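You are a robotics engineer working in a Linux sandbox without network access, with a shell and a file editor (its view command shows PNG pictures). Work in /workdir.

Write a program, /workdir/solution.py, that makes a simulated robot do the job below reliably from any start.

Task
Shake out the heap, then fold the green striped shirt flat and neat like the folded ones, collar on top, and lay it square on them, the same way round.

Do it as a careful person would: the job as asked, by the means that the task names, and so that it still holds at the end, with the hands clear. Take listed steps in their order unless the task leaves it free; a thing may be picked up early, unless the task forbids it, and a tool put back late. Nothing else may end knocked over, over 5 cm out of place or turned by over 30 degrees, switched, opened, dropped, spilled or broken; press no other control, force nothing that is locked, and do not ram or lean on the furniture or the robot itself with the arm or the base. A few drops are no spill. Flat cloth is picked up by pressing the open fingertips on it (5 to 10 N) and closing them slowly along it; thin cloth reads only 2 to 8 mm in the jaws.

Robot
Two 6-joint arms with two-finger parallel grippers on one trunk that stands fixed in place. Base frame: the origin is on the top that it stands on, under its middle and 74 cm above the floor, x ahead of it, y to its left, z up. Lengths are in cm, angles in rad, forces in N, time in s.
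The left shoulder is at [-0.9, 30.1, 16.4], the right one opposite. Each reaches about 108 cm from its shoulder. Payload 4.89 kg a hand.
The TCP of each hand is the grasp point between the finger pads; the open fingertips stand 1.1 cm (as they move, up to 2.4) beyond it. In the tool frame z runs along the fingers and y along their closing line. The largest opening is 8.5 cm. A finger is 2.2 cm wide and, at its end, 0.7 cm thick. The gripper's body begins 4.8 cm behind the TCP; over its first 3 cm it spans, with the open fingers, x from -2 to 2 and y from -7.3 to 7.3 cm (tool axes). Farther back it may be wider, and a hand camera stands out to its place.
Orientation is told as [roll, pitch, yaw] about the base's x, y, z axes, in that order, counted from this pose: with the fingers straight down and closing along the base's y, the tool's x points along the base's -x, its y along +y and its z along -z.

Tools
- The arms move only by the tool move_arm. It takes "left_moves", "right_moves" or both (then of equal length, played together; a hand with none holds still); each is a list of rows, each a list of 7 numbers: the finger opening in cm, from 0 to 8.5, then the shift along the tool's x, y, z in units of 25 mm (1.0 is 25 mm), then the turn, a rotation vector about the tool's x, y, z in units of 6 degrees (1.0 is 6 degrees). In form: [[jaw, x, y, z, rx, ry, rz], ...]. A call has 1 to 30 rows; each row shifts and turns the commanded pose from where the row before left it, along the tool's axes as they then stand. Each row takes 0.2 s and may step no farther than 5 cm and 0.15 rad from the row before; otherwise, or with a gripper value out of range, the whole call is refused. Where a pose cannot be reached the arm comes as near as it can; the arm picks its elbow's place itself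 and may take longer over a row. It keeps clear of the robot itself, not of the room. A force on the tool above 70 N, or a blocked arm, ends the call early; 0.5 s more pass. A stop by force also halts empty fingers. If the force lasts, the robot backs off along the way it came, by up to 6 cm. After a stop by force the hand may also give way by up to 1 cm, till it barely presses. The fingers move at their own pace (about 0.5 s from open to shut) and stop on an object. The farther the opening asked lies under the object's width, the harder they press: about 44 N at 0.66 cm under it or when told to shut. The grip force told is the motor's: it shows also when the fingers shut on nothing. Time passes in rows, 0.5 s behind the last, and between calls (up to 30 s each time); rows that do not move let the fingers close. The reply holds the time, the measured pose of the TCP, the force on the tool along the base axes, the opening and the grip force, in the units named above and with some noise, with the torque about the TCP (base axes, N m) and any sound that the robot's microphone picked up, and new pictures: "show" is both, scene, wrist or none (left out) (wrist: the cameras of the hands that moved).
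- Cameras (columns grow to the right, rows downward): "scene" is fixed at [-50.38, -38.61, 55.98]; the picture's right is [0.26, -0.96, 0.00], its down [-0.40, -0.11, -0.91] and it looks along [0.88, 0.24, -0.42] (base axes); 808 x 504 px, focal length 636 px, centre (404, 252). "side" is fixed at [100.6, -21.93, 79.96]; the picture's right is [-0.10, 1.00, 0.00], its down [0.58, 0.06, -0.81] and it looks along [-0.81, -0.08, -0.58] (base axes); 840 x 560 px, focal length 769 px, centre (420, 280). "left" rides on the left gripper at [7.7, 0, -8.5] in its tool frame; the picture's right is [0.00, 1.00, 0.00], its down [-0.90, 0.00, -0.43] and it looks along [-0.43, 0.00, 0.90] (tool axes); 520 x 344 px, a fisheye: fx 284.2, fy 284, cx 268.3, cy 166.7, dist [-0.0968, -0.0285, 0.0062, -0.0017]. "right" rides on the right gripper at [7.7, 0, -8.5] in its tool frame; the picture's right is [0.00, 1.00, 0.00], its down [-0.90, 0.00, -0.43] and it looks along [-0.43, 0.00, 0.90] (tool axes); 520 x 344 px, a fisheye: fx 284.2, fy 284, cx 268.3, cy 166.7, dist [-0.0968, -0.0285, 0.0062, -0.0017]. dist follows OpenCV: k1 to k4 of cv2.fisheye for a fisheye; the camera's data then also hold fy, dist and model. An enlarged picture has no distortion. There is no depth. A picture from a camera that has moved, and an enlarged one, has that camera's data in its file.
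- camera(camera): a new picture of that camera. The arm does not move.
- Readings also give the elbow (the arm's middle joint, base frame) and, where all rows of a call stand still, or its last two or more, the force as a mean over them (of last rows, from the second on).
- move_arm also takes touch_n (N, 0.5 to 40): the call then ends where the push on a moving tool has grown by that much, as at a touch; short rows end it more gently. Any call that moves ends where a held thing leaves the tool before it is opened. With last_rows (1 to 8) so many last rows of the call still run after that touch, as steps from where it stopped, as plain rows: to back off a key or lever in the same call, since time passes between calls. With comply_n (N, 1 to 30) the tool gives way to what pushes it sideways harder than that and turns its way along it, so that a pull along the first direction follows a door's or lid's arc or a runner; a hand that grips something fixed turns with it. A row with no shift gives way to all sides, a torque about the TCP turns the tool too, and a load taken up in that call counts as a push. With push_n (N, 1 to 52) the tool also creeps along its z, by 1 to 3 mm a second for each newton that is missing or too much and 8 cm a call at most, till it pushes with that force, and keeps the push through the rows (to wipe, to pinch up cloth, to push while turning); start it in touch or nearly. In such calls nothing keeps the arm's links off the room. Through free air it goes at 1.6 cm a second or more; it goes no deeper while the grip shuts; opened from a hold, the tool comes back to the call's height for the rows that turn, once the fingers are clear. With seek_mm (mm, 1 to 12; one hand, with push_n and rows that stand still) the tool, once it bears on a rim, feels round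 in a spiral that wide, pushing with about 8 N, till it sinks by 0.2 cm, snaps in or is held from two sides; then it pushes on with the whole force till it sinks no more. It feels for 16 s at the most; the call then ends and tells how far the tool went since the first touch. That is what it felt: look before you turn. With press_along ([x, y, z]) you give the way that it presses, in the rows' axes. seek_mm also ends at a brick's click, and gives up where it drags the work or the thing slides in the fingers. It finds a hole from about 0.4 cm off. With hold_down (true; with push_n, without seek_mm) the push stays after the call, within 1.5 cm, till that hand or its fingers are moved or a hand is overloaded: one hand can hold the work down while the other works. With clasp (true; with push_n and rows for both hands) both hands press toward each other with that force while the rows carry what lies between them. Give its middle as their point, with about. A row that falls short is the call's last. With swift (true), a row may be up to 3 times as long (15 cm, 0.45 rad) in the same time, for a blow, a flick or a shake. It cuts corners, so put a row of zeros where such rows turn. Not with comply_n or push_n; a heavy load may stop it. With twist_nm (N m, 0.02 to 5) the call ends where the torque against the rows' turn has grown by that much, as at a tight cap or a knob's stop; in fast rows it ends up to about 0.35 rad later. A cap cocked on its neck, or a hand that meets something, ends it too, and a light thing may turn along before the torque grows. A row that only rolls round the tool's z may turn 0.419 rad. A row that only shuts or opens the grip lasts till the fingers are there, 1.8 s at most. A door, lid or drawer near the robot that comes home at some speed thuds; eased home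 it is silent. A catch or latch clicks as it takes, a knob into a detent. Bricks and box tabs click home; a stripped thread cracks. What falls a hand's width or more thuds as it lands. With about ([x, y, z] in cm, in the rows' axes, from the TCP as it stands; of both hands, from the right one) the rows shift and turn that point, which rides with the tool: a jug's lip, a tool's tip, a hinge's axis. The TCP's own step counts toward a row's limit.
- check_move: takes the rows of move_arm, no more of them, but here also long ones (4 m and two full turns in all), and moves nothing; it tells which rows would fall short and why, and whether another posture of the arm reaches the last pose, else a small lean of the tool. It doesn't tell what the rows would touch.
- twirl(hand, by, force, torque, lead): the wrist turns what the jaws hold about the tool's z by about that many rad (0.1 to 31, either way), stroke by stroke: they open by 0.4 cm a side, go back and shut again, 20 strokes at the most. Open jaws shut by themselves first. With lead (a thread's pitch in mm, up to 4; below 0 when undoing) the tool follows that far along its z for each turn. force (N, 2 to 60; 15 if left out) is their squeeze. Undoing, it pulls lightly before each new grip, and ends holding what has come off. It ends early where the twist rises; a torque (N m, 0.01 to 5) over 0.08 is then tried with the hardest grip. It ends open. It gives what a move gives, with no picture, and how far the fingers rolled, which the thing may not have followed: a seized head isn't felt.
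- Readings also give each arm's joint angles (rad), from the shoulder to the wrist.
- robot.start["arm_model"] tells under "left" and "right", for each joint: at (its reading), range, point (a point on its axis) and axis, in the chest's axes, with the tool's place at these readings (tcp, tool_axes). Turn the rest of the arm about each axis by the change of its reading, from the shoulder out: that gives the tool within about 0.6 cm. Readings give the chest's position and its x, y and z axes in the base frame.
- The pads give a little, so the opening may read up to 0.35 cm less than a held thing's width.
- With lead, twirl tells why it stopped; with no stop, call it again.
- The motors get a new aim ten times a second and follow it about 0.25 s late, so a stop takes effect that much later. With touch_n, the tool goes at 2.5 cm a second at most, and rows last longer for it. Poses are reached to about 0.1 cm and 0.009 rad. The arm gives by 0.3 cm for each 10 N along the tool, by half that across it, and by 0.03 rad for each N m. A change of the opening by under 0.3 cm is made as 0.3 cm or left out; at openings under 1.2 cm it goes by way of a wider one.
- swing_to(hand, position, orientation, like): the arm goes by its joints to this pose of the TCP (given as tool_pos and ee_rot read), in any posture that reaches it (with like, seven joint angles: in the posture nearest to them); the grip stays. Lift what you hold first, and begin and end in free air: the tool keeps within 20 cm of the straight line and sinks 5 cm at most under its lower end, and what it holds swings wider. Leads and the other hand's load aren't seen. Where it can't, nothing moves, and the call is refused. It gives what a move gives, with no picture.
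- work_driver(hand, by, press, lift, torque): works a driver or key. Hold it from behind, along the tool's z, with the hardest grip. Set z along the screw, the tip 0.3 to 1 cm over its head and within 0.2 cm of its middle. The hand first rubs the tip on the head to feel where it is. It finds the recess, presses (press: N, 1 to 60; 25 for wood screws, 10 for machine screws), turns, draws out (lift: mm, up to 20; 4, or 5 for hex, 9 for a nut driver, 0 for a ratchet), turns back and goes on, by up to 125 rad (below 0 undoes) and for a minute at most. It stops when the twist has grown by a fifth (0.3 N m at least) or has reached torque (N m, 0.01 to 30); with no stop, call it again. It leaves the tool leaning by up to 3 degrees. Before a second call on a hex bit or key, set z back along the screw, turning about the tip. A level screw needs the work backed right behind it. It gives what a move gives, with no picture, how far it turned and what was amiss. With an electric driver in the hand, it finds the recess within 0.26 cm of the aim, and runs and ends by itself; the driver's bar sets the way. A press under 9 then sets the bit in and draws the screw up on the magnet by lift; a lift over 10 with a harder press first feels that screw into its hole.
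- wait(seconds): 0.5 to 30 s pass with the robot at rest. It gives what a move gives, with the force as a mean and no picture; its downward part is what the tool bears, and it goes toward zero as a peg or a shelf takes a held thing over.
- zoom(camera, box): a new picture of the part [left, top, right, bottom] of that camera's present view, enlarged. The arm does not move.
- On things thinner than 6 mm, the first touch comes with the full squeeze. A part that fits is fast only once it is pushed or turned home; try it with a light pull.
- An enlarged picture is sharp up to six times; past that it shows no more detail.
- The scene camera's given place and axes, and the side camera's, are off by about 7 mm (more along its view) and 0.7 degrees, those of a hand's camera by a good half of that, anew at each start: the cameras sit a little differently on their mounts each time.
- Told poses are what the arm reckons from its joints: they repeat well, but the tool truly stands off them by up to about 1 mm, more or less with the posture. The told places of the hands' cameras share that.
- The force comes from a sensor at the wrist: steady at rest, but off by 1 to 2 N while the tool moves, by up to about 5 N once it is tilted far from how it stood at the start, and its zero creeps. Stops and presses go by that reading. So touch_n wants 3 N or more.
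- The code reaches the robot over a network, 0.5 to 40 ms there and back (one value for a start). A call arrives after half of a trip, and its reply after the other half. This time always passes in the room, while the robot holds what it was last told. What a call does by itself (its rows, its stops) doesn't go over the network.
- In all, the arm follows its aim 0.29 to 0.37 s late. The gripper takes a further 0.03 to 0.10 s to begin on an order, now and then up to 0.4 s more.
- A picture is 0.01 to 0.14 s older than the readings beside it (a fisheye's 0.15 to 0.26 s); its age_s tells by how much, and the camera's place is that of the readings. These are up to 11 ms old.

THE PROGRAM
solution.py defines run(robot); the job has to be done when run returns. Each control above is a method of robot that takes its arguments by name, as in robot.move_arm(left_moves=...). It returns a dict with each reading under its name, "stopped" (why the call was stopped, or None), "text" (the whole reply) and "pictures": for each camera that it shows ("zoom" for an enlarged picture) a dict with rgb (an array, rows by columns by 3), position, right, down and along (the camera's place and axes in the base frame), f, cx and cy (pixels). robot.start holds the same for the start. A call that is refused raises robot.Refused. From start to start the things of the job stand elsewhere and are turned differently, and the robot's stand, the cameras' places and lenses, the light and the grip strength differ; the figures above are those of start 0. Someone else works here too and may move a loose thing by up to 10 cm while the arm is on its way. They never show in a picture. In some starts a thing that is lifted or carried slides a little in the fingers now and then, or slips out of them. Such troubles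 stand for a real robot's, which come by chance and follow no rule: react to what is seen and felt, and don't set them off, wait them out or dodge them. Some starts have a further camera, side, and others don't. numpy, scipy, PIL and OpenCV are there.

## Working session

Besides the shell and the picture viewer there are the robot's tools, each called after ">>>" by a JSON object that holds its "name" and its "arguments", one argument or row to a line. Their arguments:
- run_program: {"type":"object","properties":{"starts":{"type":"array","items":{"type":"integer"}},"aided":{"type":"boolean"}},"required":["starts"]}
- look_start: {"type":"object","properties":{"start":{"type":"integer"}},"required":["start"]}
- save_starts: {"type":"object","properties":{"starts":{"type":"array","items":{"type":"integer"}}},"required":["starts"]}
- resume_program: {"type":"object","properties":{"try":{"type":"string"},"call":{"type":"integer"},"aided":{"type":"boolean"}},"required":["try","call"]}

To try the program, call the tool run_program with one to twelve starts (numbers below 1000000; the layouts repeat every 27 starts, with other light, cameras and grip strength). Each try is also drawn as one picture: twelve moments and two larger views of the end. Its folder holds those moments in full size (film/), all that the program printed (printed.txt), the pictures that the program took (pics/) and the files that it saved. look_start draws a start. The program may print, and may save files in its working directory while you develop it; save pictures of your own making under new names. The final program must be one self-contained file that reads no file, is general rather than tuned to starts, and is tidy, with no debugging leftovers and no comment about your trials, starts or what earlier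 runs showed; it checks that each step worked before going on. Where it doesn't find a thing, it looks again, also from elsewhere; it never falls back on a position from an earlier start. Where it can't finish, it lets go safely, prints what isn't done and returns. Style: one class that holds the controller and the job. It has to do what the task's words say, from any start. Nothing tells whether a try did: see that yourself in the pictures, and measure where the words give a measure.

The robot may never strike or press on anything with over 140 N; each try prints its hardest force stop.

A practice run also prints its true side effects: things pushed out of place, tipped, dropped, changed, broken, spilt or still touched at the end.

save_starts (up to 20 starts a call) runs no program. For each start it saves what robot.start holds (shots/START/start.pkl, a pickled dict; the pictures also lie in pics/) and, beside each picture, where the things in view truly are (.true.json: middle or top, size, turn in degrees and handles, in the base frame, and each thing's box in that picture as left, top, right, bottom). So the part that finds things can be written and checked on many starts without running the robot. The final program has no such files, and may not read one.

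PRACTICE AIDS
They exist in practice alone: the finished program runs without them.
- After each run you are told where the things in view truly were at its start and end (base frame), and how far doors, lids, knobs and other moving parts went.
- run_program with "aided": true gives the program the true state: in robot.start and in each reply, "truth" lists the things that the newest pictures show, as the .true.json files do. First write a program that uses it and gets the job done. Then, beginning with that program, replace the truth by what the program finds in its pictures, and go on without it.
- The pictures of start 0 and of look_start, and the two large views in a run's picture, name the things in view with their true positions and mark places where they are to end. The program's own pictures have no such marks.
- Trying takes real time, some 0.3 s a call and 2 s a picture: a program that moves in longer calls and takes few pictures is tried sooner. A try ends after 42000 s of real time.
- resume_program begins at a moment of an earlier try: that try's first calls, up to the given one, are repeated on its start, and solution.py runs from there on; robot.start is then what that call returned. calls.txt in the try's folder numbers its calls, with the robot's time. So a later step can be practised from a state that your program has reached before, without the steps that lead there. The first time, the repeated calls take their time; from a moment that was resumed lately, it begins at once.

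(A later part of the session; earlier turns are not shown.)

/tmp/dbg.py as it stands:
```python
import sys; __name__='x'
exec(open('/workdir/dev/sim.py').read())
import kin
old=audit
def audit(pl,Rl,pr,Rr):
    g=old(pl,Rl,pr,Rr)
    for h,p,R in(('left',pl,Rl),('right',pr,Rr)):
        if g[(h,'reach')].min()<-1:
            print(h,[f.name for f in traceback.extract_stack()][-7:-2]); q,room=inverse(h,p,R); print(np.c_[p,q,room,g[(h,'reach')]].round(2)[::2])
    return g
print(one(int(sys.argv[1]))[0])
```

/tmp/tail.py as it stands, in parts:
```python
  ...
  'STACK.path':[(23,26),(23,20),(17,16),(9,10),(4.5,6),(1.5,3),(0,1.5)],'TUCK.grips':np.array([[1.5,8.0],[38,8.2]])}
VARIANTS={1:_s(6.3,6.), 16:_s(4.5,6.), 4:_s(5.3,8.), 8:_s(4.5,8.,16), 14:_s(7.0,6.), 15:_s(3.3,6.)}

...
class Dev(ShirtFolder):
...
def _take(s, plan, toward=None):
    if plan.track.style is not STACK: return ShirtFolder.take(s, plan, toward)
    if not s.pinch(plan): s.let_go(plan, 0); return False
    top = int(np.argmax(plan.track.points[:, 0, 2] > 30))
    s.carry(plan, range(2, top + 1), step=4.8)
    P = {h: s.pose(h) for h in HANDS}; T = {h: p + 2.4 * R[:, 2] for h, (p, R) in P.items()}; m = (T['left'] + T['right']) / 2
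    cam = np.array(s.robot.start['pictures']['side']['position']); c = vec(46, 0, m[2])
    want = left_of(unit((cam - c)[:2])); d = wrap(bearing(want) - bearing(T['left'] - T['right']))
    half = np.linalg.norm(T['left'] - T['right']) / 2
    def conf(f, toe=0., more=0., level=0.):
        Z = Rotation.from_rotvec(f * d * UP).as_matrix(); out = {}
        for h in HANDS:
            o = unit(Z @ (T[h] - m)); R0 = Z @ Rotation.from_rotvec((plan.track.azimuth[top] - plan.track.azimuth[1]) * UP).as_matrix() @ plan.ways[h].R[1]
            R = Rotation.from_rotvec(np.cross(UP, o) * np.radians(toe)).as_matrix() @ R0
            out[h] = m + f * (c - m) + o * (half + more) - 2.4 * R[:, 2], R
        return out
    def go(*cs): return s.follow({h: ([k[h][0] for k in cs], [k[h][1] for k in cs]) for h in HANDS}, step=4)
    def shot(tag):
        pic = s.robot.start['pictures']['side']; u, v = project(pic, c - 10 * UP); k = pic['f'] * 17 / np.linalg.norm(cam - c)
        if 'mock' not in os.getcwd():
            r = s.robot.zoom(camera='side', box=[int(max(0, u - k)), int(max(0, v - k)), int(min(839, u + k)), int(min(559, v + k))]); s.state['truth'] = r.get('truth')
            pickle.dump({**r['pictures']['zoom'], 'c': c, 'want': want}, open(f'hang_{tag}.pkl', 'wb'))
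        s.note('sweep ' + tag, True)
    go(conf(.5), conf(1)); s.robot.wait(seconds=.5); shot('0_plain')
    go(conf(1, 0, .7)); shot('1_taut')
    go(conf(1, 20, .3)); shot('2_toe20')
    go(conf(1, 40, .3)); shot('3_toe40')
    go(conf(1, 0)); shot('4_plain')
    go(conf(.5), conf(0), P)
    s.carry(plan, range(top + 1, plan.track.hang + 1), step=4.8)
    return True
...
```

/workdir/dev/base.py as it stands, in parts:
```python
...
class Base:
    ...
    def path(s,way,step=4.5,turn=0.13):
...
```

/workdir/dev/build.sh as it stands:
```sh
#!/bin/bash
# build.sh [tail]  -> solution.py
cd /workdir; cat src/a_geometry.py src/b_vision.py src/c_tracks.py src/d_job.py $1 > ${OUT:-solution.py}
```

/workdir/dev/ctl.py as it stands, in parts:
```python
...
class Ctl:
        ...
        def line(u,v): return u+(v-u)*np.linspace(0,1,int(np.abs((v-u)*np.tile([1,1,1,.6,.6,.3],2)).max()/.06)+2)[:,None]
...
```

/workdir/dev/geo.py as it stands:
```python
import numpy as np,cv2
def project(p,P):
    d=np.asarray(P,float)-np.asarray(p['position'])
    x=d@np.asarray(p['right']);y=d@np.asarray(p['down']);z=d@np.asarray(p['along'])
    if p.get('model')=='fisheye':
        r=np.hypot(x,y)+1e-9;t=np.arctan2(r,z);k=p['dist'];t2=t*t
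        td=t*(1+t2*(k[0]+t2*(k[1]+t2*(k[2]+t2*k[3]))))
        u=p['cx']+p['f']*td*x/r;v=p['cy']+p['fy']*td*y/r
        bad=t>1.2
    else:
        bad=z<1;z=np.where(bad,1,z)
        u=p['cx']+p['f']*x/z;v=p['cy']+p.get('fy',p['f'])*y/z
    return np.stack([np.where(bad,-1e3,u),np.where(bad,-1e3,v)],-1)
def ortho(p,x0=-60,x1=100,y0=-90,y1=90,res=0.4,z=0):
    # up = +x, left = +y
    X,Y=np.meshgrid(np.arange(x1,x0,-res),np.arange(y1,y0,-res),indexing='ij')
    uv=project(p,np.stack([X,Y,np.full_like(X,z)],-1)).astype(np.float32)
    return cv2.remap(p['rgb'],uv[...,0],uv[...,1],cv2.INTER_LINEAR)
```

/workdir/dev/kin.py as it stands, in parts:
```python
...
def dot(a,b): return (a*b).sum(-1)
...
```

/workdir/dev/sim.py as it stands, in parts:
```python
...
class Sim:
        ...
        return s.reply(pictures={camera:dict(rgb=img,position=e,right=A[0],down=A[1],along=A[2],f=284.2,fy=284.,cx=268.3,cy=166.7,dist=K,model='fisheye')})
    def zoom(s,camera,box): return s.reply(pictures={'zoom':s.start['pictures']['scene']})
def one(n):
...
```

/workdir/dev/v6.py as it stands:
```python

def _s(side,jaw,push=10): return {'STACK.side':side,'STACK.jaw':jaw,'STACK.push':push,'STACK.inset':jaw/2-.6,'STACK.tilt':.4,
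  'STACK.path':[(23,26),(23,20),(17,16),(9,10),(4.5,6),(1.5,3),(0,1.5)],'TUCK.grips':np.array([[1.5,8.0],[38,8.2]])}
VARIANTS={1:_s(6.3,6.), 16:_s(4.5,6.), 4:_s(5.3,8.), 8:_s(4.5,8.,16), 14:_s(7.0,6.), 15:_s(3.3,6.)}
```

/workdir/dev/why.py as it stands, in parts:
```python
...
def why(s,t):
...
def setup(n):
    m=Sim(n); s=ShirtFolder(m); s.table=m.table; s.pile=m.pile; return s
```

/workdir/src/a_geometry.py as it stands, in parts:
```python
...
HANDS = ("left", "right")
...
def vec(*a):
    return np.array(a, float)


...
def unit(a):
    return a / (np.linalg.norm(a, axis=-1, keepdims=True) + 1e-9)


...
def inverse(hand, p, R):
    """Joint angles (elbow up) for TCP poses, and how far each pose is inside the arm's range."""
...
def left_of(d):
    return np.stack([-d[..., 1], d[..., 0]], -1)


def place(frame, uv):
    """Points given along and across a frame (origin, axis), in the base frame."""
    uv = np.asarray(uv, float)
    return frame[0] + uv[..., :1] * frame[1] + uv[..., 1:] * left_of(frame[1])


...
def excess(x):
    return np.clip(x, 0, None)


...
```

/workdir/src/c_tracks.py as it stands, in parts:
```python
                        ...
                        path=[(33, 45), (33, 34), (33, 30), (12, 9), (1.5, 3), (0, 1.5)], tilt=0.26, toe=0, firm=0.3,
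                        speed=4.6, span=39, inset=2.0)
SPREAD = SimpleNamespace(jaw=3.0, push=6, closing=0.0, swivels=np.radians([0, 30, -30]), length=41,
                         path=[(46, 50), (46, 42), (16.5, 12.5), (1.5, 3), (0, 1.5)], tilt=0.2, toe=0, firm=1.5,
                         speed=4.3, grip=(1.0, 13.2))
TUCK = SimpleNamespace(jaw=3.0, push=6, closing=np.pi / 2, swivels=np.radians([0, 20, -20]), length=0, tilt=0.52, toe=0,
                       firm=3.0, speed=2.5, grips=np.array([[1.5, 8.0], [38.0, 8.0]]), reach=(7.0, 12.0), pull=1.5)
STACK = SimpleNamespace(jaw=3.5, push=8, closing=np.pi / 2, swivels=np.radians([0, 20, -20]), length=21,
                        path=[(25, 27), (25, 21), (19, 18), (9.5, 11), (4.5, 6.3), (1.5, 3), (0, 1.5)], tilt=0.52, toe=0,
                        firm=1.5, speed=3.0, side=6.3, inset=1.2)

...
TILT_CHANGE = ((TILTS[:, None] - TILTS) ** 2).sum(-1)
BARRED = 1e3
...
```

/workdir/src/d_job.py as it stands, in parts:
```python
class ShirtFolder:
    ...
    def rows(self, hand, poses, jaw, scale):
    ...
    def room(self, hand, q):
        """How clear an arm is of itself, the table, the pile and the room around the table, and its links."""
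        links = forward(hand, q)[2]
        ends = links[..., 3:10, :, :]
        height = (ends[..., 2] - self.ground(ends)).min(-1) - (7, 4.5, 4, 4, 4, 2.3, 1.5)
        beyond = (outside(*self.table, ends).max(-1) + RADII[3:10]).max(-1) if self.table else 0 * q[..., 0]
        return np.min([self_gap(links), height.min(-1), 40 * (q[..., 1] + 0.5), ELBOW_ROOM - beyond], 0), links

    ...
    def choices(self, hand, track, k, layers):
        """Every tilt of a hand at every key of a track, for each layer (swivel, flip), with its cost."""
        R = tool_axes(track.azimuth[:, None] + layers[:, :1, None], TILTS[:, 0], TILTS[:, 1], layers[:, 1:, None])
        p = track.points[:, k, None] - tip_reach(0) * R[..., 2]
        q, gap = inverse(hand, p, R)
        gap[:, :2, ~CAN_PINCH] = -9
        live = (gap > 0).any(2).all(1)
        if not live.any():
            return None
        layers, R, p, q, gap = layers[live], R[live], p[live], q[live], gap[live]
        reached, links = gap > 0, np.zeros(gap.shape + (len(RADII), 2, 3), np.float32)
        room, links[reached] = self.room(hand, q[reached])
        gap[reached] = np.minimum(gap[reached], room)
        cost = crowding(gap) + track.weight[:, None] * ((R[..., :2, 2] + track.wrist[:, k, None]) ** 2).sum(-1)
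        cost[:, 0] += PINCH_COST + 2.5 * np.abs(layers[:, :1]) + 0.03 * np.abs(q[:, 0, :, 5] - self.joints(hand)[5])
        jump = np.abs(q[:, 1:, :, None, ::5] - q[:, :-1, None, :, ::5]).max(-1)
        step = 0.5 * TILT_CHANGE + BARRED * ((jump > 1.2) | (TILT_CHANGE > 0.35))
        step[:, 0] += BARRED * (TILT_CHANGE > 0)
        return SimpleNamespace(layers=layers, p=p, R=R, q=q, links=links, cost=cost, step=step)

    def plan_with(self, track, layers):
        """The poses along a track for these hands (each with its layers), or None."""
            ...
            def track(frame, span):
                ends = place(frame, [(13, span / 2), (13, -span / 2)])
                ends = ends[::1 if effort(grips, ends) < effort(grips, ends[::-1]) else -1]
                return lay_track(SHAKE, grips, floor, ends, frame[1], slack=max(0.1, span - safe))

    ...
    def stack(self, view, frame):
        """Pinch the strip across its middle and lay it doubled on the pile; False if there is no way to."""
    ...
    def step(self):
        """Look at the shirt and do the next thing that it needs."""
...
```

```bash
cd /workdir; sed -i 's/    def zoom(s,camera,box)/    def wait(s,seconds): return s.reply()\n    def zoom(s,camera,box)/' dev/sim.py; cat > /tmp/t.py <<'E'
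exec(open('/workdir/dev/why.py').read())
np.set_printoptions(linewidth=200)
for n in (1,8,9,3,12,18):
  s=setup(n); s.table=s.table
  out=[]
  for sg,h in ((-1,'left'),(1,'right')):
    e=place(s.pile,(2.4-FOLDED[0],sg*5.3)); ap=sg*left_of(s.pile[1]); rows=[]
    for ahead in (-15,0,15,30,45):
        row=''
        for lean in (-45,-30,-15,0,15,30,45):
            z=-unit(at(np.tan(np.radians(lean))*ap-np.tan(np.radians(ahead))*s.pile[1],1.)); best=-99
            for flip in (1,-1):
                x=flip*unit(at(ap,0)-z*dot(z,at(ap,0))); R=np.stack([x,np.cross(z,x),z],-1); q,g=inverse(h,at(e,6.8)-2.4*z,R); best=max(best,min(g,s.room(h,q)[0]))
            row+='%4d'%max(-9,np.floor(best))
        rows.append(row)
    out.append(rows)
  print(n,'left (inward..outward)',e.round(),'| right')
  for a,l,r in zip((-15,0,15,30,45),*out): print('%4d'%a,l,' |',r)
E
python /tmp/t.py
```

```text
1 left (inward..outward) [24. 22.] | right
 -15    4   2  -7  -9  -9  -9  -9  |    0   4   6   6   6   5   4
   0    4   4  -9  -9  -9  -9  -9  |   -1   3   6   7   7   6   5
  15    4   3  -7  -9  -9  -9  -9  |   -2   2   5   6   6   5   4
  30    3   2  -2  -9  -9  -9  -9  |   -1   2   4   4   4   4   3
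  45   -1   0  -2  -6  -9  -9  -9  |   -9   0   1   1   1   2   1
8 left (inward..outward) [23. 22.] | right
 -15    4   2  -3  -9  -9  -9  -9  |    2   5   6   6   6   5   4
   0    4   1  -9  -9  -9  -9  -9  |    1   4   7   7   7   6   5
  15    4   2  -9  -9  -9  -9  -9  |   -1   2   5   6   6   5   4
  30    2  -1  -9  -9  -9  -9  -9  |   -3   0   3   4   4   4   3
  45    0  -3  -7  -9  -9  -9  -9  |   -2   1   3   6   5   2   1
9 left (inward..outward) [23. 21.] | right
 -15    4   2  -6  -9  -9  -9  -9  |    1   5   6   6   6   5   4
   0    4   4  -9  -9  -9  -9  -9  |   -1   3   7   7   7   6   5
  15    4   3  -7  -9  -9  -9  -9  |   -2   2   5   6   6   5   4
  30    3   1  -3  -9  -9  -9  -9  |   -2   2   4   4   4   4   3
  45    0   0  -3  -7  -9  -9  -9  |   -3   2   2   2   3   2   1
3 left (inward..outward) [23. 24.] | right
 -15    4   1  -5  -9  -9  -9  -9  |    2   5   6   6   6   5   4
   0    2  -1  -9  -9  -9  -9  -9  |    1   3   6   7   7   6   5
  15    2  -1  -9  -9  -9  -9  -9  |   -2   1   3   6   6   5   4
  30    0  -4  -9  -9  -9  -9  -9  |   -4  -1   2   4   4   4   3
  45   -3  -7  -9  -9  -9  -9  -9  |   -4  -2  -1   2   5   2   1
12 left (inward..outward) [28. 13.] | right
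 -15    4   5   5  -4  -9  -9  -9  |    3   5   6   6   6   5   4
   0    4   6   7   2  -5  -9  -6  |    4   6   7   7   7   6   5
  15    4   5   6   6   5   3   1  |    4   5   6   6   6   5   4
  30    3   4   4   4   4   4   3  |    3   4   4   4   4   4   3
  45    1   2   7   7   7   2   1  |    1   2   6   7   7   2   1
18 left (inward..outward) [-3. 29.] | right
 -15   -9  -9  -8  -6  -1   5   4  |   -5  -2   1   4   2   3   4
   0   -9  -9  -9  -9  -8  -1   5  |   -4  -1   3   4   5   6   5
  15   -9  -9  -9  -9  -9  -5   2  |   -6  -4  -2   0   2   3   4
  30   -9  -9  -9  -9  -9  -6  -1  |   -9  -9  -7  -6  -3  -1   2
  45   -9  -9  -9  -9  -8  -4  -5  |   -9  -9  -9  -9  -8  -4  -1
```

```bash
cd /workdir; python - <<'E'
s=open('src/d_job.py').read()
old='''        step[:, 0] += BARRED * (TILT_CHANGE > 0)
'''
new='''        step[:, 0] += BARRED * (TILT_CHANGE > 0)
        apart = dot(-R[..., 2], unit(track.points[:, k] - track.points.mean(1))[:, None])
        step += track.style.stiff * excess(apart[:, :-1, None, :] - apart[:, 1:, :, None])
'''
s=s.replace(old,new)
open('src/d_job.py','w').write(s)
s=open('src/c_tracks.py').read()
s=s.replace("speed=4.6, span","stiff=0, speed=4.6, span").replace("speed=4.3, grip","stiff=0, speed=4.3, grip").replace("firm=3.0, speed","firm=3.0, stiff=0, speed").replace("firm=1.5, speed=3.0","firm=1.5, stiff=6, speed=3.0")
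open('src/c_tracks.py','w').write(s)
E
cat dev/v6.py dev/log_tail.py dev/sweep.py > /tmp/tail.py; TAIL=/tmp/tail.py TB=300 OMP_NUM_THREADS=1 python dev/sim.py 1 16 4 8 14 15; for n in 1 16 4 8 14 15; do cut -d'|' -f1 /tmp/mock_start$n/log.txt | grep -E "stack cost"; done
```

```text
1 t=127 cpu=24  half+ [ 32 -31] -150 | flat+ [ 35 -10] -135 | tuck | tuck | pack [ 1.6 -0. ] face 1
16 t=122 cpu=23 (-9.0, 27, "('left', 'reach')") half+ [ 38 -34] -165 | flat+ [ 41 -16] -135 | tuck | tuck | pack [ 1.6 -0. ] face 1
4 t=136 cpu=24 (-2.1, 44, "('right', 'joint')") half+ [ 32 -19] -135 | flat+ [ 35 -10] -135 | tuck | tuck | pack [ 2.5 -0. ] face 1
8 t=119 cpu=23  half+ [ 32 -19] -135 | flat+ [ 41 -13] 165 | tuck | tuck | pack [ 2.6 -0. ] face 1
14 t=126 cpu=21  half+ [ 32 -19] -135 | flat+ [ 47 -19] -120 | tuck | tuck | pack [ 1.6 -0. ] face 1
15 t=123 cpu=25  half+ [ 38 -34] -165 | flat+ [ 47 -25] -135 | tuck | tuck | pack [ 1.6 -0. ] face 1
[stack cost 7.8 right sw0 [30  0]/[ 30 -38] left sw0 [15  0]/[30  0]] t=93 r=24 
[stack cost 5.6 right sw0 [30  0]/[ 30 -13] left sw0 [0 0]/[  0 -30]] t=89 r=23 
[stack cost 10.1 left sw20 [ 28 -10]/[52  5] right sw-20 [0 0]/[ 9 19]] t=95 r=47 
[stack cost 13.6 right sw0 [45  0]/[ 45 -21] left sw0 [0 0]/[ 0 30]] t=86 r=48 
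[stack cost 5.2 right sw0 [30  0]/[ 30 -26] left sw0 [15  0]/[  0 -30]] t=86 r=69 
[stack cost 14.5 right sw0 [45  0]/[60 -7] left sw0 [0 0]/[ 15 -14]] t=86 r=73 
```

```bash
cd /workdir; sed -i 's/stiff=6/stiff=2/' src/c_tracks.py; sed -i 's/ 4:_s(5.3,8.)/ 25:_s(5.3,8.)/; s/ 8:_s(4.5,8.,16)/ 10:_s(4.5,8.,16)/; s/15:_s(3.3,6.)/15:_s(3.8,6.)/' dev/v6.py; cat dev/v6.py dev/log_tail.py dev/sweep.py > /tmp/tail.py; TAIL=/tmp/tail.py TB=300 OMP_NUM_THREADS=1 python dev/sim.py 1 16 25 10 14 15; for n in 1 16 25 10 14 15; do cut -d'|' -f1 /tmp/mock_start$n/log.txt | grep -E "stack cost"; done;  TAIL=/tmp/tail.py OMP_NUM_THREADS=1 python /tmp/dbg.py 16; dev/build.sh /tmp/tail.py
```

```text
1 t=127 cpu=24  half+ [ 32 -31] -150 | flat+ [ 35 -10] -135 | tuck | tuck | pack [ 1.6 -0. ] face 1
16 t=122 cpu=23 (-9.0, 27, "('left', 'reach')") half+ [ 38 -34] -165 | flat+ [ 41 -16] -135 | tuck | tuck | pack [ 1.6 -0. ] face 1
25 t=122 cpu=25  half+ [ 32 -19] -135 | flat+ [ 44 -13] 150 | tuck | tuck | pack [2.6 0. ] face 1
10 t=121 cpu=25 (-9.0, 48, "('left', 'reach')") half+ [ 32 -40] -165 | flat+ [ 47 -19] -120 | tuck | tuck | pack [ 2.7 -0. ] face 1
14 t=126 cpu=21  half+ [ 32 -19] -135 | flat+ [ 47 -19] -120 | tuck | tuck | pack [ 1.6 -0. ] face 1
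15 t=121 cpu=25 (-9.0, 48, "('left', 'reach')") half+ [ 38 -34] -165 | flat+ [ 41 -19] -135 | tuck | tuck | pack [ 1.6 -0. ] face 1
[stack cost 6.8 right sw0 [30  0]/[ 30 -38] left sw0 [15  0]/[30  0]] t=93 r=24 
[stack cost 5.6 right sw0 [30  0]/[ 30 -13] left sw0 [0 0]/[  0 -30]] t=89 r=22 
[stack cost 12.4 right sw0 [45  0]/[ 30 -26] left sw0 [15  0]/[15  0]] t=90 r=47 
[stack cost 6.5 left sw0 [15  0]/[ 15 -43] right sw0 [-30   0]/[-15   0]] t=84 r=48 
[stack cost 5.2 right sw0 [30  0]/[ 30 -26] left sw0 [15  0]/[  0 -30]] t=86 r=68 
[stack cost 9.7 left sw20 [ 28 -10]/[ 50 -25] right sw0 [-15   0]/[0 0]] t=86 r=73 
left ['let_go', 'follow', 'follow', 'send', 'send']
[[62.75 -9.57  3.92  0.59  1.22  0.39  1.09  1.66 -1.73  1.67  9.  ]
 [62.97 -9.78  4.44  0.59  1.24  0.33  1.05  1.66 -1.73  0.07  9.  ]
 [62.98 -9.79  9.08  0.59  1.05  0.59  1.25  1.64 -1.75  7.66  9.  ]]
16 t=122 cpu=23 (-9.0, 27, "('left', 'reach')") half+ [ 38 -34] -165 | flat+ [ 41 -16] -135 | tuck | tuck | pack [ 1.6 -0. ] face 1
```

```bash
cd /workdir; python - <<'E'
s=open('dev/sweep.py').read()
s=s.replace("c = vec(46, 0, m[2])","c = vec(46 if T['left'][1] > T['right'][1] else 36, 0, m[2])")
s=s.replace("    go(conf(1, 40, .3)); shot('3_toe40')\n","    if min(inverse(h, *conf(1, 40)[h])[1] for h in HANDS) > 0: go(conf(1, 40, .3)); shot('3_toe40')\n")
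open('dev/sweep.py','w').write(s)
E
cat dev/v6.py dev/log_tail.py dev/sweep.py > /tmp/tail.py; TAIL=/tmp/tail.py TB=300 OMP_NUM_THREADS=1 python dev/sim.py 10 15; dev/build.sh /tmp/tail.py
```

```text
10 t=121 cpu=25 (-9.0, 48, "('left', 'reach')") half+ [ 32 -40] -165 | flat+ [ 47 -19] -120 | tuck | tuck | pack [ 2.7 -0. ] face 1
15 t=121 cpu=25 (-9.0, 48, "('left', 'reach')") half+ [ 38 -34] -165 | flat+ [ 41 -19] -135 | tuck | tuck | pack [ 1.6 -0. ] face 1
```

```bash
cd /workdir; TAIL=/tmp/tail.py OMP_NUM_THREADS=1 python /tmp/dbg.py 10 | cut -c1-100 | head -12
```

```text
left ['go', 'follow', 'follow', 'send', 'send']
[[ 4.061e+01  1.910e+00  3.360e+01  4.900e-01  5.000e-02  1.540e+00
   1.510e+00  1.320e+00  1.220e+00  3.073e+01  9.000e+00]
 [ 4.314e+01 -2.030e+00  3.360e+01  5.400e-01  2.000e-01  1.360e+00
   1.430e+00  1.340e+00  1.040e+00  3.104e+01  9.000e+00]
 [ 4.568e+01 -5.970e+00  3.360e+01  5.800e-01  3.500e-01  1.160e+00
   1.340e+00  1.370e+00  8.500e-01  2.487e+01  9.000e+00]
 [ 4.783e+01 -9.980e+00  3.360e+01  6.300e-01  5.100e-01  9.200e-01
   1.230e+00  1.410e+00  6.700e-01  1.778e+01  9.000e+00]
 [ 4.959e+01 -1.404e+01  3.360e+01  6.800e-01  6.900e-01  6.300e-01
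   1.080e+00  1.450e+00  4.900e-01  8.890e+00  9.000e+00]
 [ 5.135e+01 -1.811e+01  3.360e+01  7.200e-01  1.020e+00  0.000e+00
```

```bash
cd /workdir; sed -i 's/go(conf(.5), conf(0), P)/go(conf(.5))/' dev/sweep.py; cat dev/v6.py dev/log_tail.py dev/sweep.py > /tmp/tail.py; TAIL=/tmp/tail.py TB=300 OMP_NUM_THREADS=1 python dev/sim.py 10 15 1 16 25 14; dev/build.sh /tmp/tail.py
```

```text
10 t=120 cpu=25  half+ [ 32 -40] -165 | flat+ [ 47 -19] -120 | tuck | tuck | pack [ 2.7 -0. ] face 1
15 t=120 cpu=24 (-0.6, 51, "('up', 'w3')") half+ [ 38 -34] -165 | flat+ [ 41 -19] -135 | tuck | tuck | pack [ 1.6 -0. ] face 1
1 t=126 cpu=24  half+ [ 32 -31] -150 | flat+ [ 35 -10] -135 | tuck | tuck | pack [ 1.6 -0. ] face 1
16 t=121 cpu=22 (-9.0, 27, "('left', 'reach')") half+ [ 38 -34] -165 | flat+ [ 41 -16] -135 | tuck | tuck | pack [ 1.6 -0. ] face 1
25 t=119 cpu=24  half+ [ 32 -19] -135 | flat+ [ 44 -13] 150 | tuck | tuck | pack [2.6 0. ] face 1
14 t=125 cpu=21  half+ [ 32 -19] -135 | flat+ [ 47 -19] -120 | tuck | tuck | pack [ 1.6 -0. ] face 1
```

>>> {"name": "run_program", "arguments": {
  "starts": [1,16,25,10,14,15],
  "aided": true
}}

```text
start 1: the program ran to its end; ended at 165 s after 85 calls; force stops 0; side effects: none; picture: runs/016_start1/film.png
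truly, at the start (base frame, cm): green striped shirt middle [38.2, -15.6, 3.2], its own corners (two of the hem, then the upper outer ends) [[43.4, -9.5, 0.1], [38.9, -15.3, 0.1], [27.6, -12.3, 0.1], [47.6, -16.9, 0.1]], the middle of its top edge [30.8, -20.1, 0.5], 21% lying open
truly, at the end (base frame, cm): green striped shirt middle [14.4, 20.6, 6.5], its own corners (two of the hem, then the upper outer ends) [[13.4, 8.3, 5.8], [6.1, 21.1, 6.1], [10.2, 17.3, 6.5], [11.7, 15.3, 6.1]], the middle of its top edge [5.0, 14.6, 5.1], 30% lying open; folded striped shirt middle [14.3, 20.2, 3.9], turned 131.0 degrees; folded striped shirt middle [14.3, 21.0, 1.8], turned 128.0 degrees; shirt board middle [13.9, 20.4, 2.3], turned 129.0 degrees

start 16: the program ran to its end; ended at 166 s after 84 calls; force stops 0; side effects: none; picture: runs/016_start16/film.png
truly, at the start (base frame, cm): green striped shirt middle [51.1, -28.1, 3.2], its own corners (two of the hem, then the upper outer ends) [[57.2, -22.9, 0.1], [51.8, -27.9, 0.1], [41.2, -23.1, 0.1], [60.1, -30.9, 0.1]], the middle of its top edge [43.0, -31.3, 0.5], 21% lying open; folded striped shirt middle [21.6, 8.5, 3.9], turned 135.0 degrees; folded striped shirt middle [21.5, 9.4, 1.8], turned 132.0 degrees; shirt board middle [21.1, 8.8, 2.3], turned 134.0 degrees
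truly, at the end (base frame, cm): green striped shirt middle [22.4, 8.8, 6.5], its own corners (two of the hem, then the upper outer ends) [[23.3, -3.3, 5.5], [15.2, 7.6, 6.2], [18.2, 5.9, 6.3], [19.0, 3.4, 5.4]], the middle of its top edge [14.0, 1.2, 5.4], 29% lying open; folded striped shirt middle [21.6, 8.6, 3.9], turned 135.0 degrees

start 25: the program ran to its end; ended at 169 s after 85 calls; force stops 0; side effects: none; picture: runs/016_start25/film.png
truly, at the start (base frame, cm): green striped shirt middle [50.8, -14.7, 3.2], its own corners (two of the hem, then the upper outer ends) [[56.3, -9.1, 0.1], [51.5, -14.5, 0.1], [40.4, -10.7, 0.1], [60.0, -16.8, 0.1]], the middle of its top edge [43.0, -18.7, 0.5], 21% lying open; folded striped shirt middle [16.6, 13.6, 3.9], turned 140.0 degrees
truly, at the end (base frame, cm): green striped shirt middle [16.1, 13.9, 6.3], its own corners (two of the hem, then the upper outer ends) [[16.1, 3.8, 6.5], [6.8, 12.6, 6.1], [11.3, 9.4, 6.3], [11.8, 8.2, 5.8]], the middle of its top edge [8.4, 5.7, 5.0], 30% lying open; folded striped shirt middle [16.6, 13.6, 3.9], turned 139.0 degrees; folded striped shirt middle [16.5, 14.4, 1.8], turned 137.0 degrees; shirt board middle [16.1, 13.8, 2.3], turned 138.0 degrees

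start 10: the program ran to its end; ended at 172 s after 84 calls; force stops 0; side effects: none; picture: runs/016_start10/film.png
truly, at the start (base frame, cm): green striped shirt middle [44.6, -23.6, 3.2], its own corners (two of the hem, then the upper outer ends) [[51.9, -20.4, 0.1], [45.3, -23.7, 0.1], [36.4, -16.1, 0.1], [52.5, -28.8, 0.1]], the middle of its top edge [35.9, -24.5, 0.5], 21% lying open; folded striped shirt middle [24.6, 13.2, 3.9], turned 122.0 degrees; folded striped shirt middle [24.8, 14.0, 1.8], turned 120.0 degrees; shirt board middle [24.2, 13.5, 2.3], turned 121.0 degrees
truly, at the end (base frame, cm): green striped shirt middle [25.3, 13.4, 6.4], its own corners (two of the hem, then the upper outer ends) [[24.9, -0.7, 3.0], [15.0, 13.0, 5.5], [17.2, 15.0, 6.9], [20.0, 8.9, 5.5]], the middle of its top edge [16.5, 7.9, 5.1], 28% lying open; folded striped shirt middle [24.6, 13.2, 3.9], turned 122.0 degrees; folded striped shirt middle [24.8, 14.0, 1.8], turned 120.0 degrees; shirt board middle [24.2, 13.5, 2.3], turned 121.0 degrees

start 14: the program ran to its end; ended at 165 s after 88 calls; force stops 0; side effects: none; picture: runs/016_start14/film.png
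truly, at the start (base frame, cm): green striped shirt middle [41.6, -13.4, 3.2], its own corners (two of the hem, then the upper outer ends) [[48.9, -10.2, 0.1], [42.4, -13.5, 0.1], [33.5, -5.8, 0.1], [49.5, -18.7, 0.1]], the middle of its top edge [33.0, -14.2, 0.5], 21% lying open
truly, at the end (base frame, cm): green striped shirt middle [17.9, 14.9, 6.1], its own corners (two of the hem, then the upper outer ends) [[12.9, 2.6, 5.7], [6.5, 16.4, 5.9], [10.7, 14.2, 5.7], [13.5, 11.7, 6.1]], the middle of its top edge [8.0, 10.9, 5.1], 30% lying open; folded striped shirt middle [17.3, 14.3, 3.9], turned 117.0 degrees; folded striped shirt middle [17.5, 15.1, 1.8], turned 115.0 degrees; shirt board middle [16.9, 14.7, 2.3], turned 116.0 degrees

start 15: the program ran to its end; ended at 172 s after 87 calls; force stops 0; side effects: none; picture: runs/016_start15/film.png
truly, at the start (base frame, cm): green striped shirt middle [58.0, -27.9, 3.2], its own corners (two of the hem, then the upper outer ends) [[64.6, -23.5, 0.1], [58.7, -27.8, 0.1], [48.7, -21.8, 0.1], [66.6, -31.8, 0.1]], the middle of its top edge [49.6, -30.2, 0.5], 20% lying open; folded striped shirt middle [25.0, 5.3, 3.9], turned 130.0 degrees
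truly, at the end (base frame, cm): green striped shirt middle [25.1, 6.6, 6.5], its own corners (two of the hem, then the upper outer ends) [[20.4, -3.6, 5.4], [15.3, 9.1, 5.4], [18.0, 6.1, 5.1], [22.9, 4.3, 6.0]], the middle of its top edge [17.1, -0.8, 5.1], 27% lying open; folded striped shirt middle [25.0, 5.4, 3.9], turned 130.0 degrees; folded striped shirt middle [25.1, 6.2, 1.8], turned 127.0 degrees; shirt board middle [24.6, 5.6, 2.3], turned 129.0 degrees
```

```bash
cd /workdir; python dev/ends.py 016 1,16,25,10,14,15 /tmp/b.jpg; cat > dev/hangs.py <<'E'
import sys,glob,pickle,os; sys.path.insert(0,'/workdir/dev')
from geo import *
rows=[]
for n in sys.argv[2].split(','):
    ims=[]
    for tag in ('0_plain','1_taut','2_toe20','3_toe40','4_plain'):
        f=f'/workdir/runs/{sys.argv[1]}_start{n}/hang_{tag}.pkl'
        if not os.path.exists(f): ims.append(np.zeros((250,250,3),np.uint8)); continue
        p=pickle.load(open(f,'rb')); w=np.r_[p['want'],0]; g=np.arange(250)*.128
        P=p['c']+(g[None,:,None]-16)*w+(4-g[:,None,None])*np.array([0,0,1.])
        uv=project(p,P).astype(np.float32); im=cv2.remap(p['rgb'],uv[...,0],uv[...,1],cv2.INTER_CUBIC)[...,::-1].copy()
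        for v in (-9,9): x=int((16+v)/.128); cv2.line(im,(x,0),(x,249),(0,0,255),1)
        cv2.putText(im,f'{n} {tag}',(3,244),0,.5,(0,255,255),1); ims.append(im)
    rows.append(np.hstack(ims))
cv2.imwrite(sys.argv[3],np.vstack(rows),[1,88])
E
python dev/hangs.py 016 1,16,25,10,14,15 /tmp/a.jpg; for n in 1 16 25 10 14 15; do echo == $n; cut -d'|' -f1 runs/016_start$n/log.txt | grep -E "stack cost|seen \(\)|SHORT|False" | cut -c1-150; grep -A14 "stack cost" runs/016_start$n/log.txt | grep -E "shut|taut|toe40" | cut -d'|' -f1; tail -1 runs/016_start$n/log.txt | sed 's/own.*open/open/'; done
```

```text
== 1
[seen () 0.94 area 745 [[-8.5, 9.4], [-8.0, 9.4], [-8.5, 9.0]] u [-0.5 42.3]] t=120 r=2873 
[stack cost 6.7 right sw0 [30  0]/[ 30 -38] left sw0 [15  0]/[ 30 -13]] t=126 r=2908 
[shut True] t=138 r=3165 l:[32.1 -5.2  2.9] w=0.76 g=18 F=[-2  2 17] r:[ 41.4 -14.    2.8] w=0.56 g=32 F=[ 2  0 24] 
[sweep 1_taut] t=146 r=3559 l:[50.7  4.  33. ] w=0.69 g=15 F=[-2 -1  0] r:[39.9 -5.3 32.5] w=0.49 g=29 F=[0 0 1] 
[sweep 3_toe40] t=148 r=3672 l:[51.7  4.8 32.9] w=0.69 g=15 F=[-3 -3  0] r:[39.4 -5.7 31.2] w=0.49 g=29 F=[1 2 2] 
[look stack] t=165 r=4190 | open 0.3 top 9.2
== 16
[seen () 0.93 area 692 [[-7.9, 9.5], [-7.6, 9.0], [-7.8, 8.2]] u [-0.1 41.9]] t=121 r=3033 
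[stack cost 5.6 right sw0 [30  0]/[ 30 -13] left sw0 [0 0]/[  0 -30]] t=128 r=3066 
[shut True] t=139 r=3332 l:[ 40.8 -12.7   2.8] w=0.72 g=30 F=[-1  3 21] r:[ 47.8 -19.    2.9] w=0.72 g=30 F=[ 2 -4 20] 
[sweep 1_taut] t=146 r=3739 l:[48.3  4.3 32.6] w=0.64 g=28 F=[-3 -4 -1] r:[43.  -5.4 32.4] w=0.64 g=26 F=[ 1  6 -3] 
[sweep 3_toe40] t=149 r=3887 l:[48.8  5.3 32. ] w=0.64 g=28 F=[-5 -6 -1] r:[42.8 -6.  31.2] w=0.64 g=27 F=[ 1 11 -6] 
[look stack] t=166 r=4403 | open 0.29 top 8.9
== 25
[seen () 0.86 area 700 [[-7.9, 9.3], [-7.2, 9.0], [-7.9, 8.9]] u [-0.4 42.4]] t=121 r=2822 
[stack cost 6.2 right sw0 [30  0]/[ 30 -26] left sw0 [0 0]/[15  0]] t=127 r=2852 
[shut True] t=140 r=3265 l:[ 47.5 -10.1   2.8] w=0.77 g=31 F=[-2  4 31] r:[ 42.  -19.4   2.9] w=0.73 g=35 F=[-12  -8  57] 
[sweep 1_taut] t=147 r=3657 l:[47.   5.7 32.3] w=0.73 g=30 F=[ 0 -2  0] r:[44.7 -7.  32.4] w=0.73 g=34 F=[0 2 0] 
[sweep 3_toe40] t=150 r=3809 l:[47.2  6.8 31.8] w=0.73 g=30 F=[ 0 -6 -1] r:[44.6 -7.5 31.2] w=0.73 g=34 F=[0 7 3] 
[look stack] t=169 r=4386 | open 0.3 top 8.7
== 10
[seen () 0.96 area 714 [[-8.2, 9.3], [-7.7, 8.9], [-7.8, 8.4]] u [-0.5 42.5]] t=128 r=2758 
[stack cost 11.7 right sw0 [45  0]/[ 45 -21] left sw0 [0 0]/[  0 -15]] t=134 r=2788 
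[shut True] t=144 r=3115 l:[ 43.1 -27.3   2.8] w=0.73 g=37 F=[-3 -1 33] r:[ 51.3 -29.5   2.7] w=0.77 g=26 F=[-4  2 38] 
[sweep 1_taut] t=153 r=3636 l:[49.6  3.3 31.7] w=0.66 g=34 F=[-3 -3 -1] r:[41.2 -4.4 31.8] w=0.66 g=22 F=[2 3 1] 
[look stack] t=172 r=4274 | open 0.28 top 9.1
== 14
[seen () 0.88 area 735 [[-7.6, 10.2], [-7.0, 9.7], [-7.9, 9.4]] u [-0.4 42.8]] t=115 r=2987 
[stack cost 5.1 right sw0 [30  0]/[ 30 -26] left sw0 [15  0]/[  0 -30]] t=121 r=3019 
[shut True] t=137 r=3263 l:[ 42.4 -14.9   2.9] w=0.72 g=22 F=[-2  3 19] r:[ 54.7 -22.    2.8] w=0.68 g=22 F=[ 0 -1 15] 
[sweep 1_taut] t=144 r=3619 l:[48.9  6.2 32.7] w=0.68 g=21 F=[0 0 0] r:[42.3 -8.  32.8] w=0.64 g=19 F=[0 1 0] 
[sweep 3_toe40] t=147 r=3722 l:[49.5  7.3 32.7] w=0.68 g=21 F=[-1 -3  0] r:[42.1 -8.4 31.6] w=0.64 g=20 F=[1 3 0] 
[look stack] t=165 r=4231 | open 0.3 top 8.4
== 15
[seen () 0.93 area 660 [[-7.9, 8.0], [-7.5, 8.0], [-7.9, 7.8]] u [-0.3 41.9]] t=125 r=3118 
[stack cost 9.6 left sw20 [ 28 -10]/[ 50 -25] right sw0 [-15   0]/[0 0]] t=131 r=3149 
[SHORT None ] t=168 r=4499 l:[37.2  6.7  8.4] w=2.53 g=0 F=[ 1  0 -2] r:[29.7 13.6 11.2] w=2.53 g=0 F=[0 0 0] 
[SHORT None ] t=170 r=4534 l:[40.   5.4 10.9] w=8.51 g=0 F=[ 1  0 -2] r:[29.7 13.3 11.9] w=8.51 g=0 F=[0 0 0] 
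[shut True] t=144 r=3506 l:[ 44.3 -21.5   2.9] w=0.64 g=22 F=[-3  3 18] r:[ 38.8 -15.4   2.9] w=0.68 g=21 F=[-1  1 18] 
[sweep 1_taut] t=152 r=3924 l:[39.9  3.5 32.5] w=0.64 g=20 F=[-6 -5  0] r:[32.2 -3.  32.8] w=0.59 g=19 F=[7 6 0] 
[sweep 3_toe40] t=155 r=4031 l:[40.6  4.1 31.3] w=0.59 g=20 F=[-3 -3 -1] r:[31.4 -3.6 31.8] w=0.59 g=19 F=[7 6 1] 
[look stack] t=172 r=4546 | open 0.27 top 9.0
```

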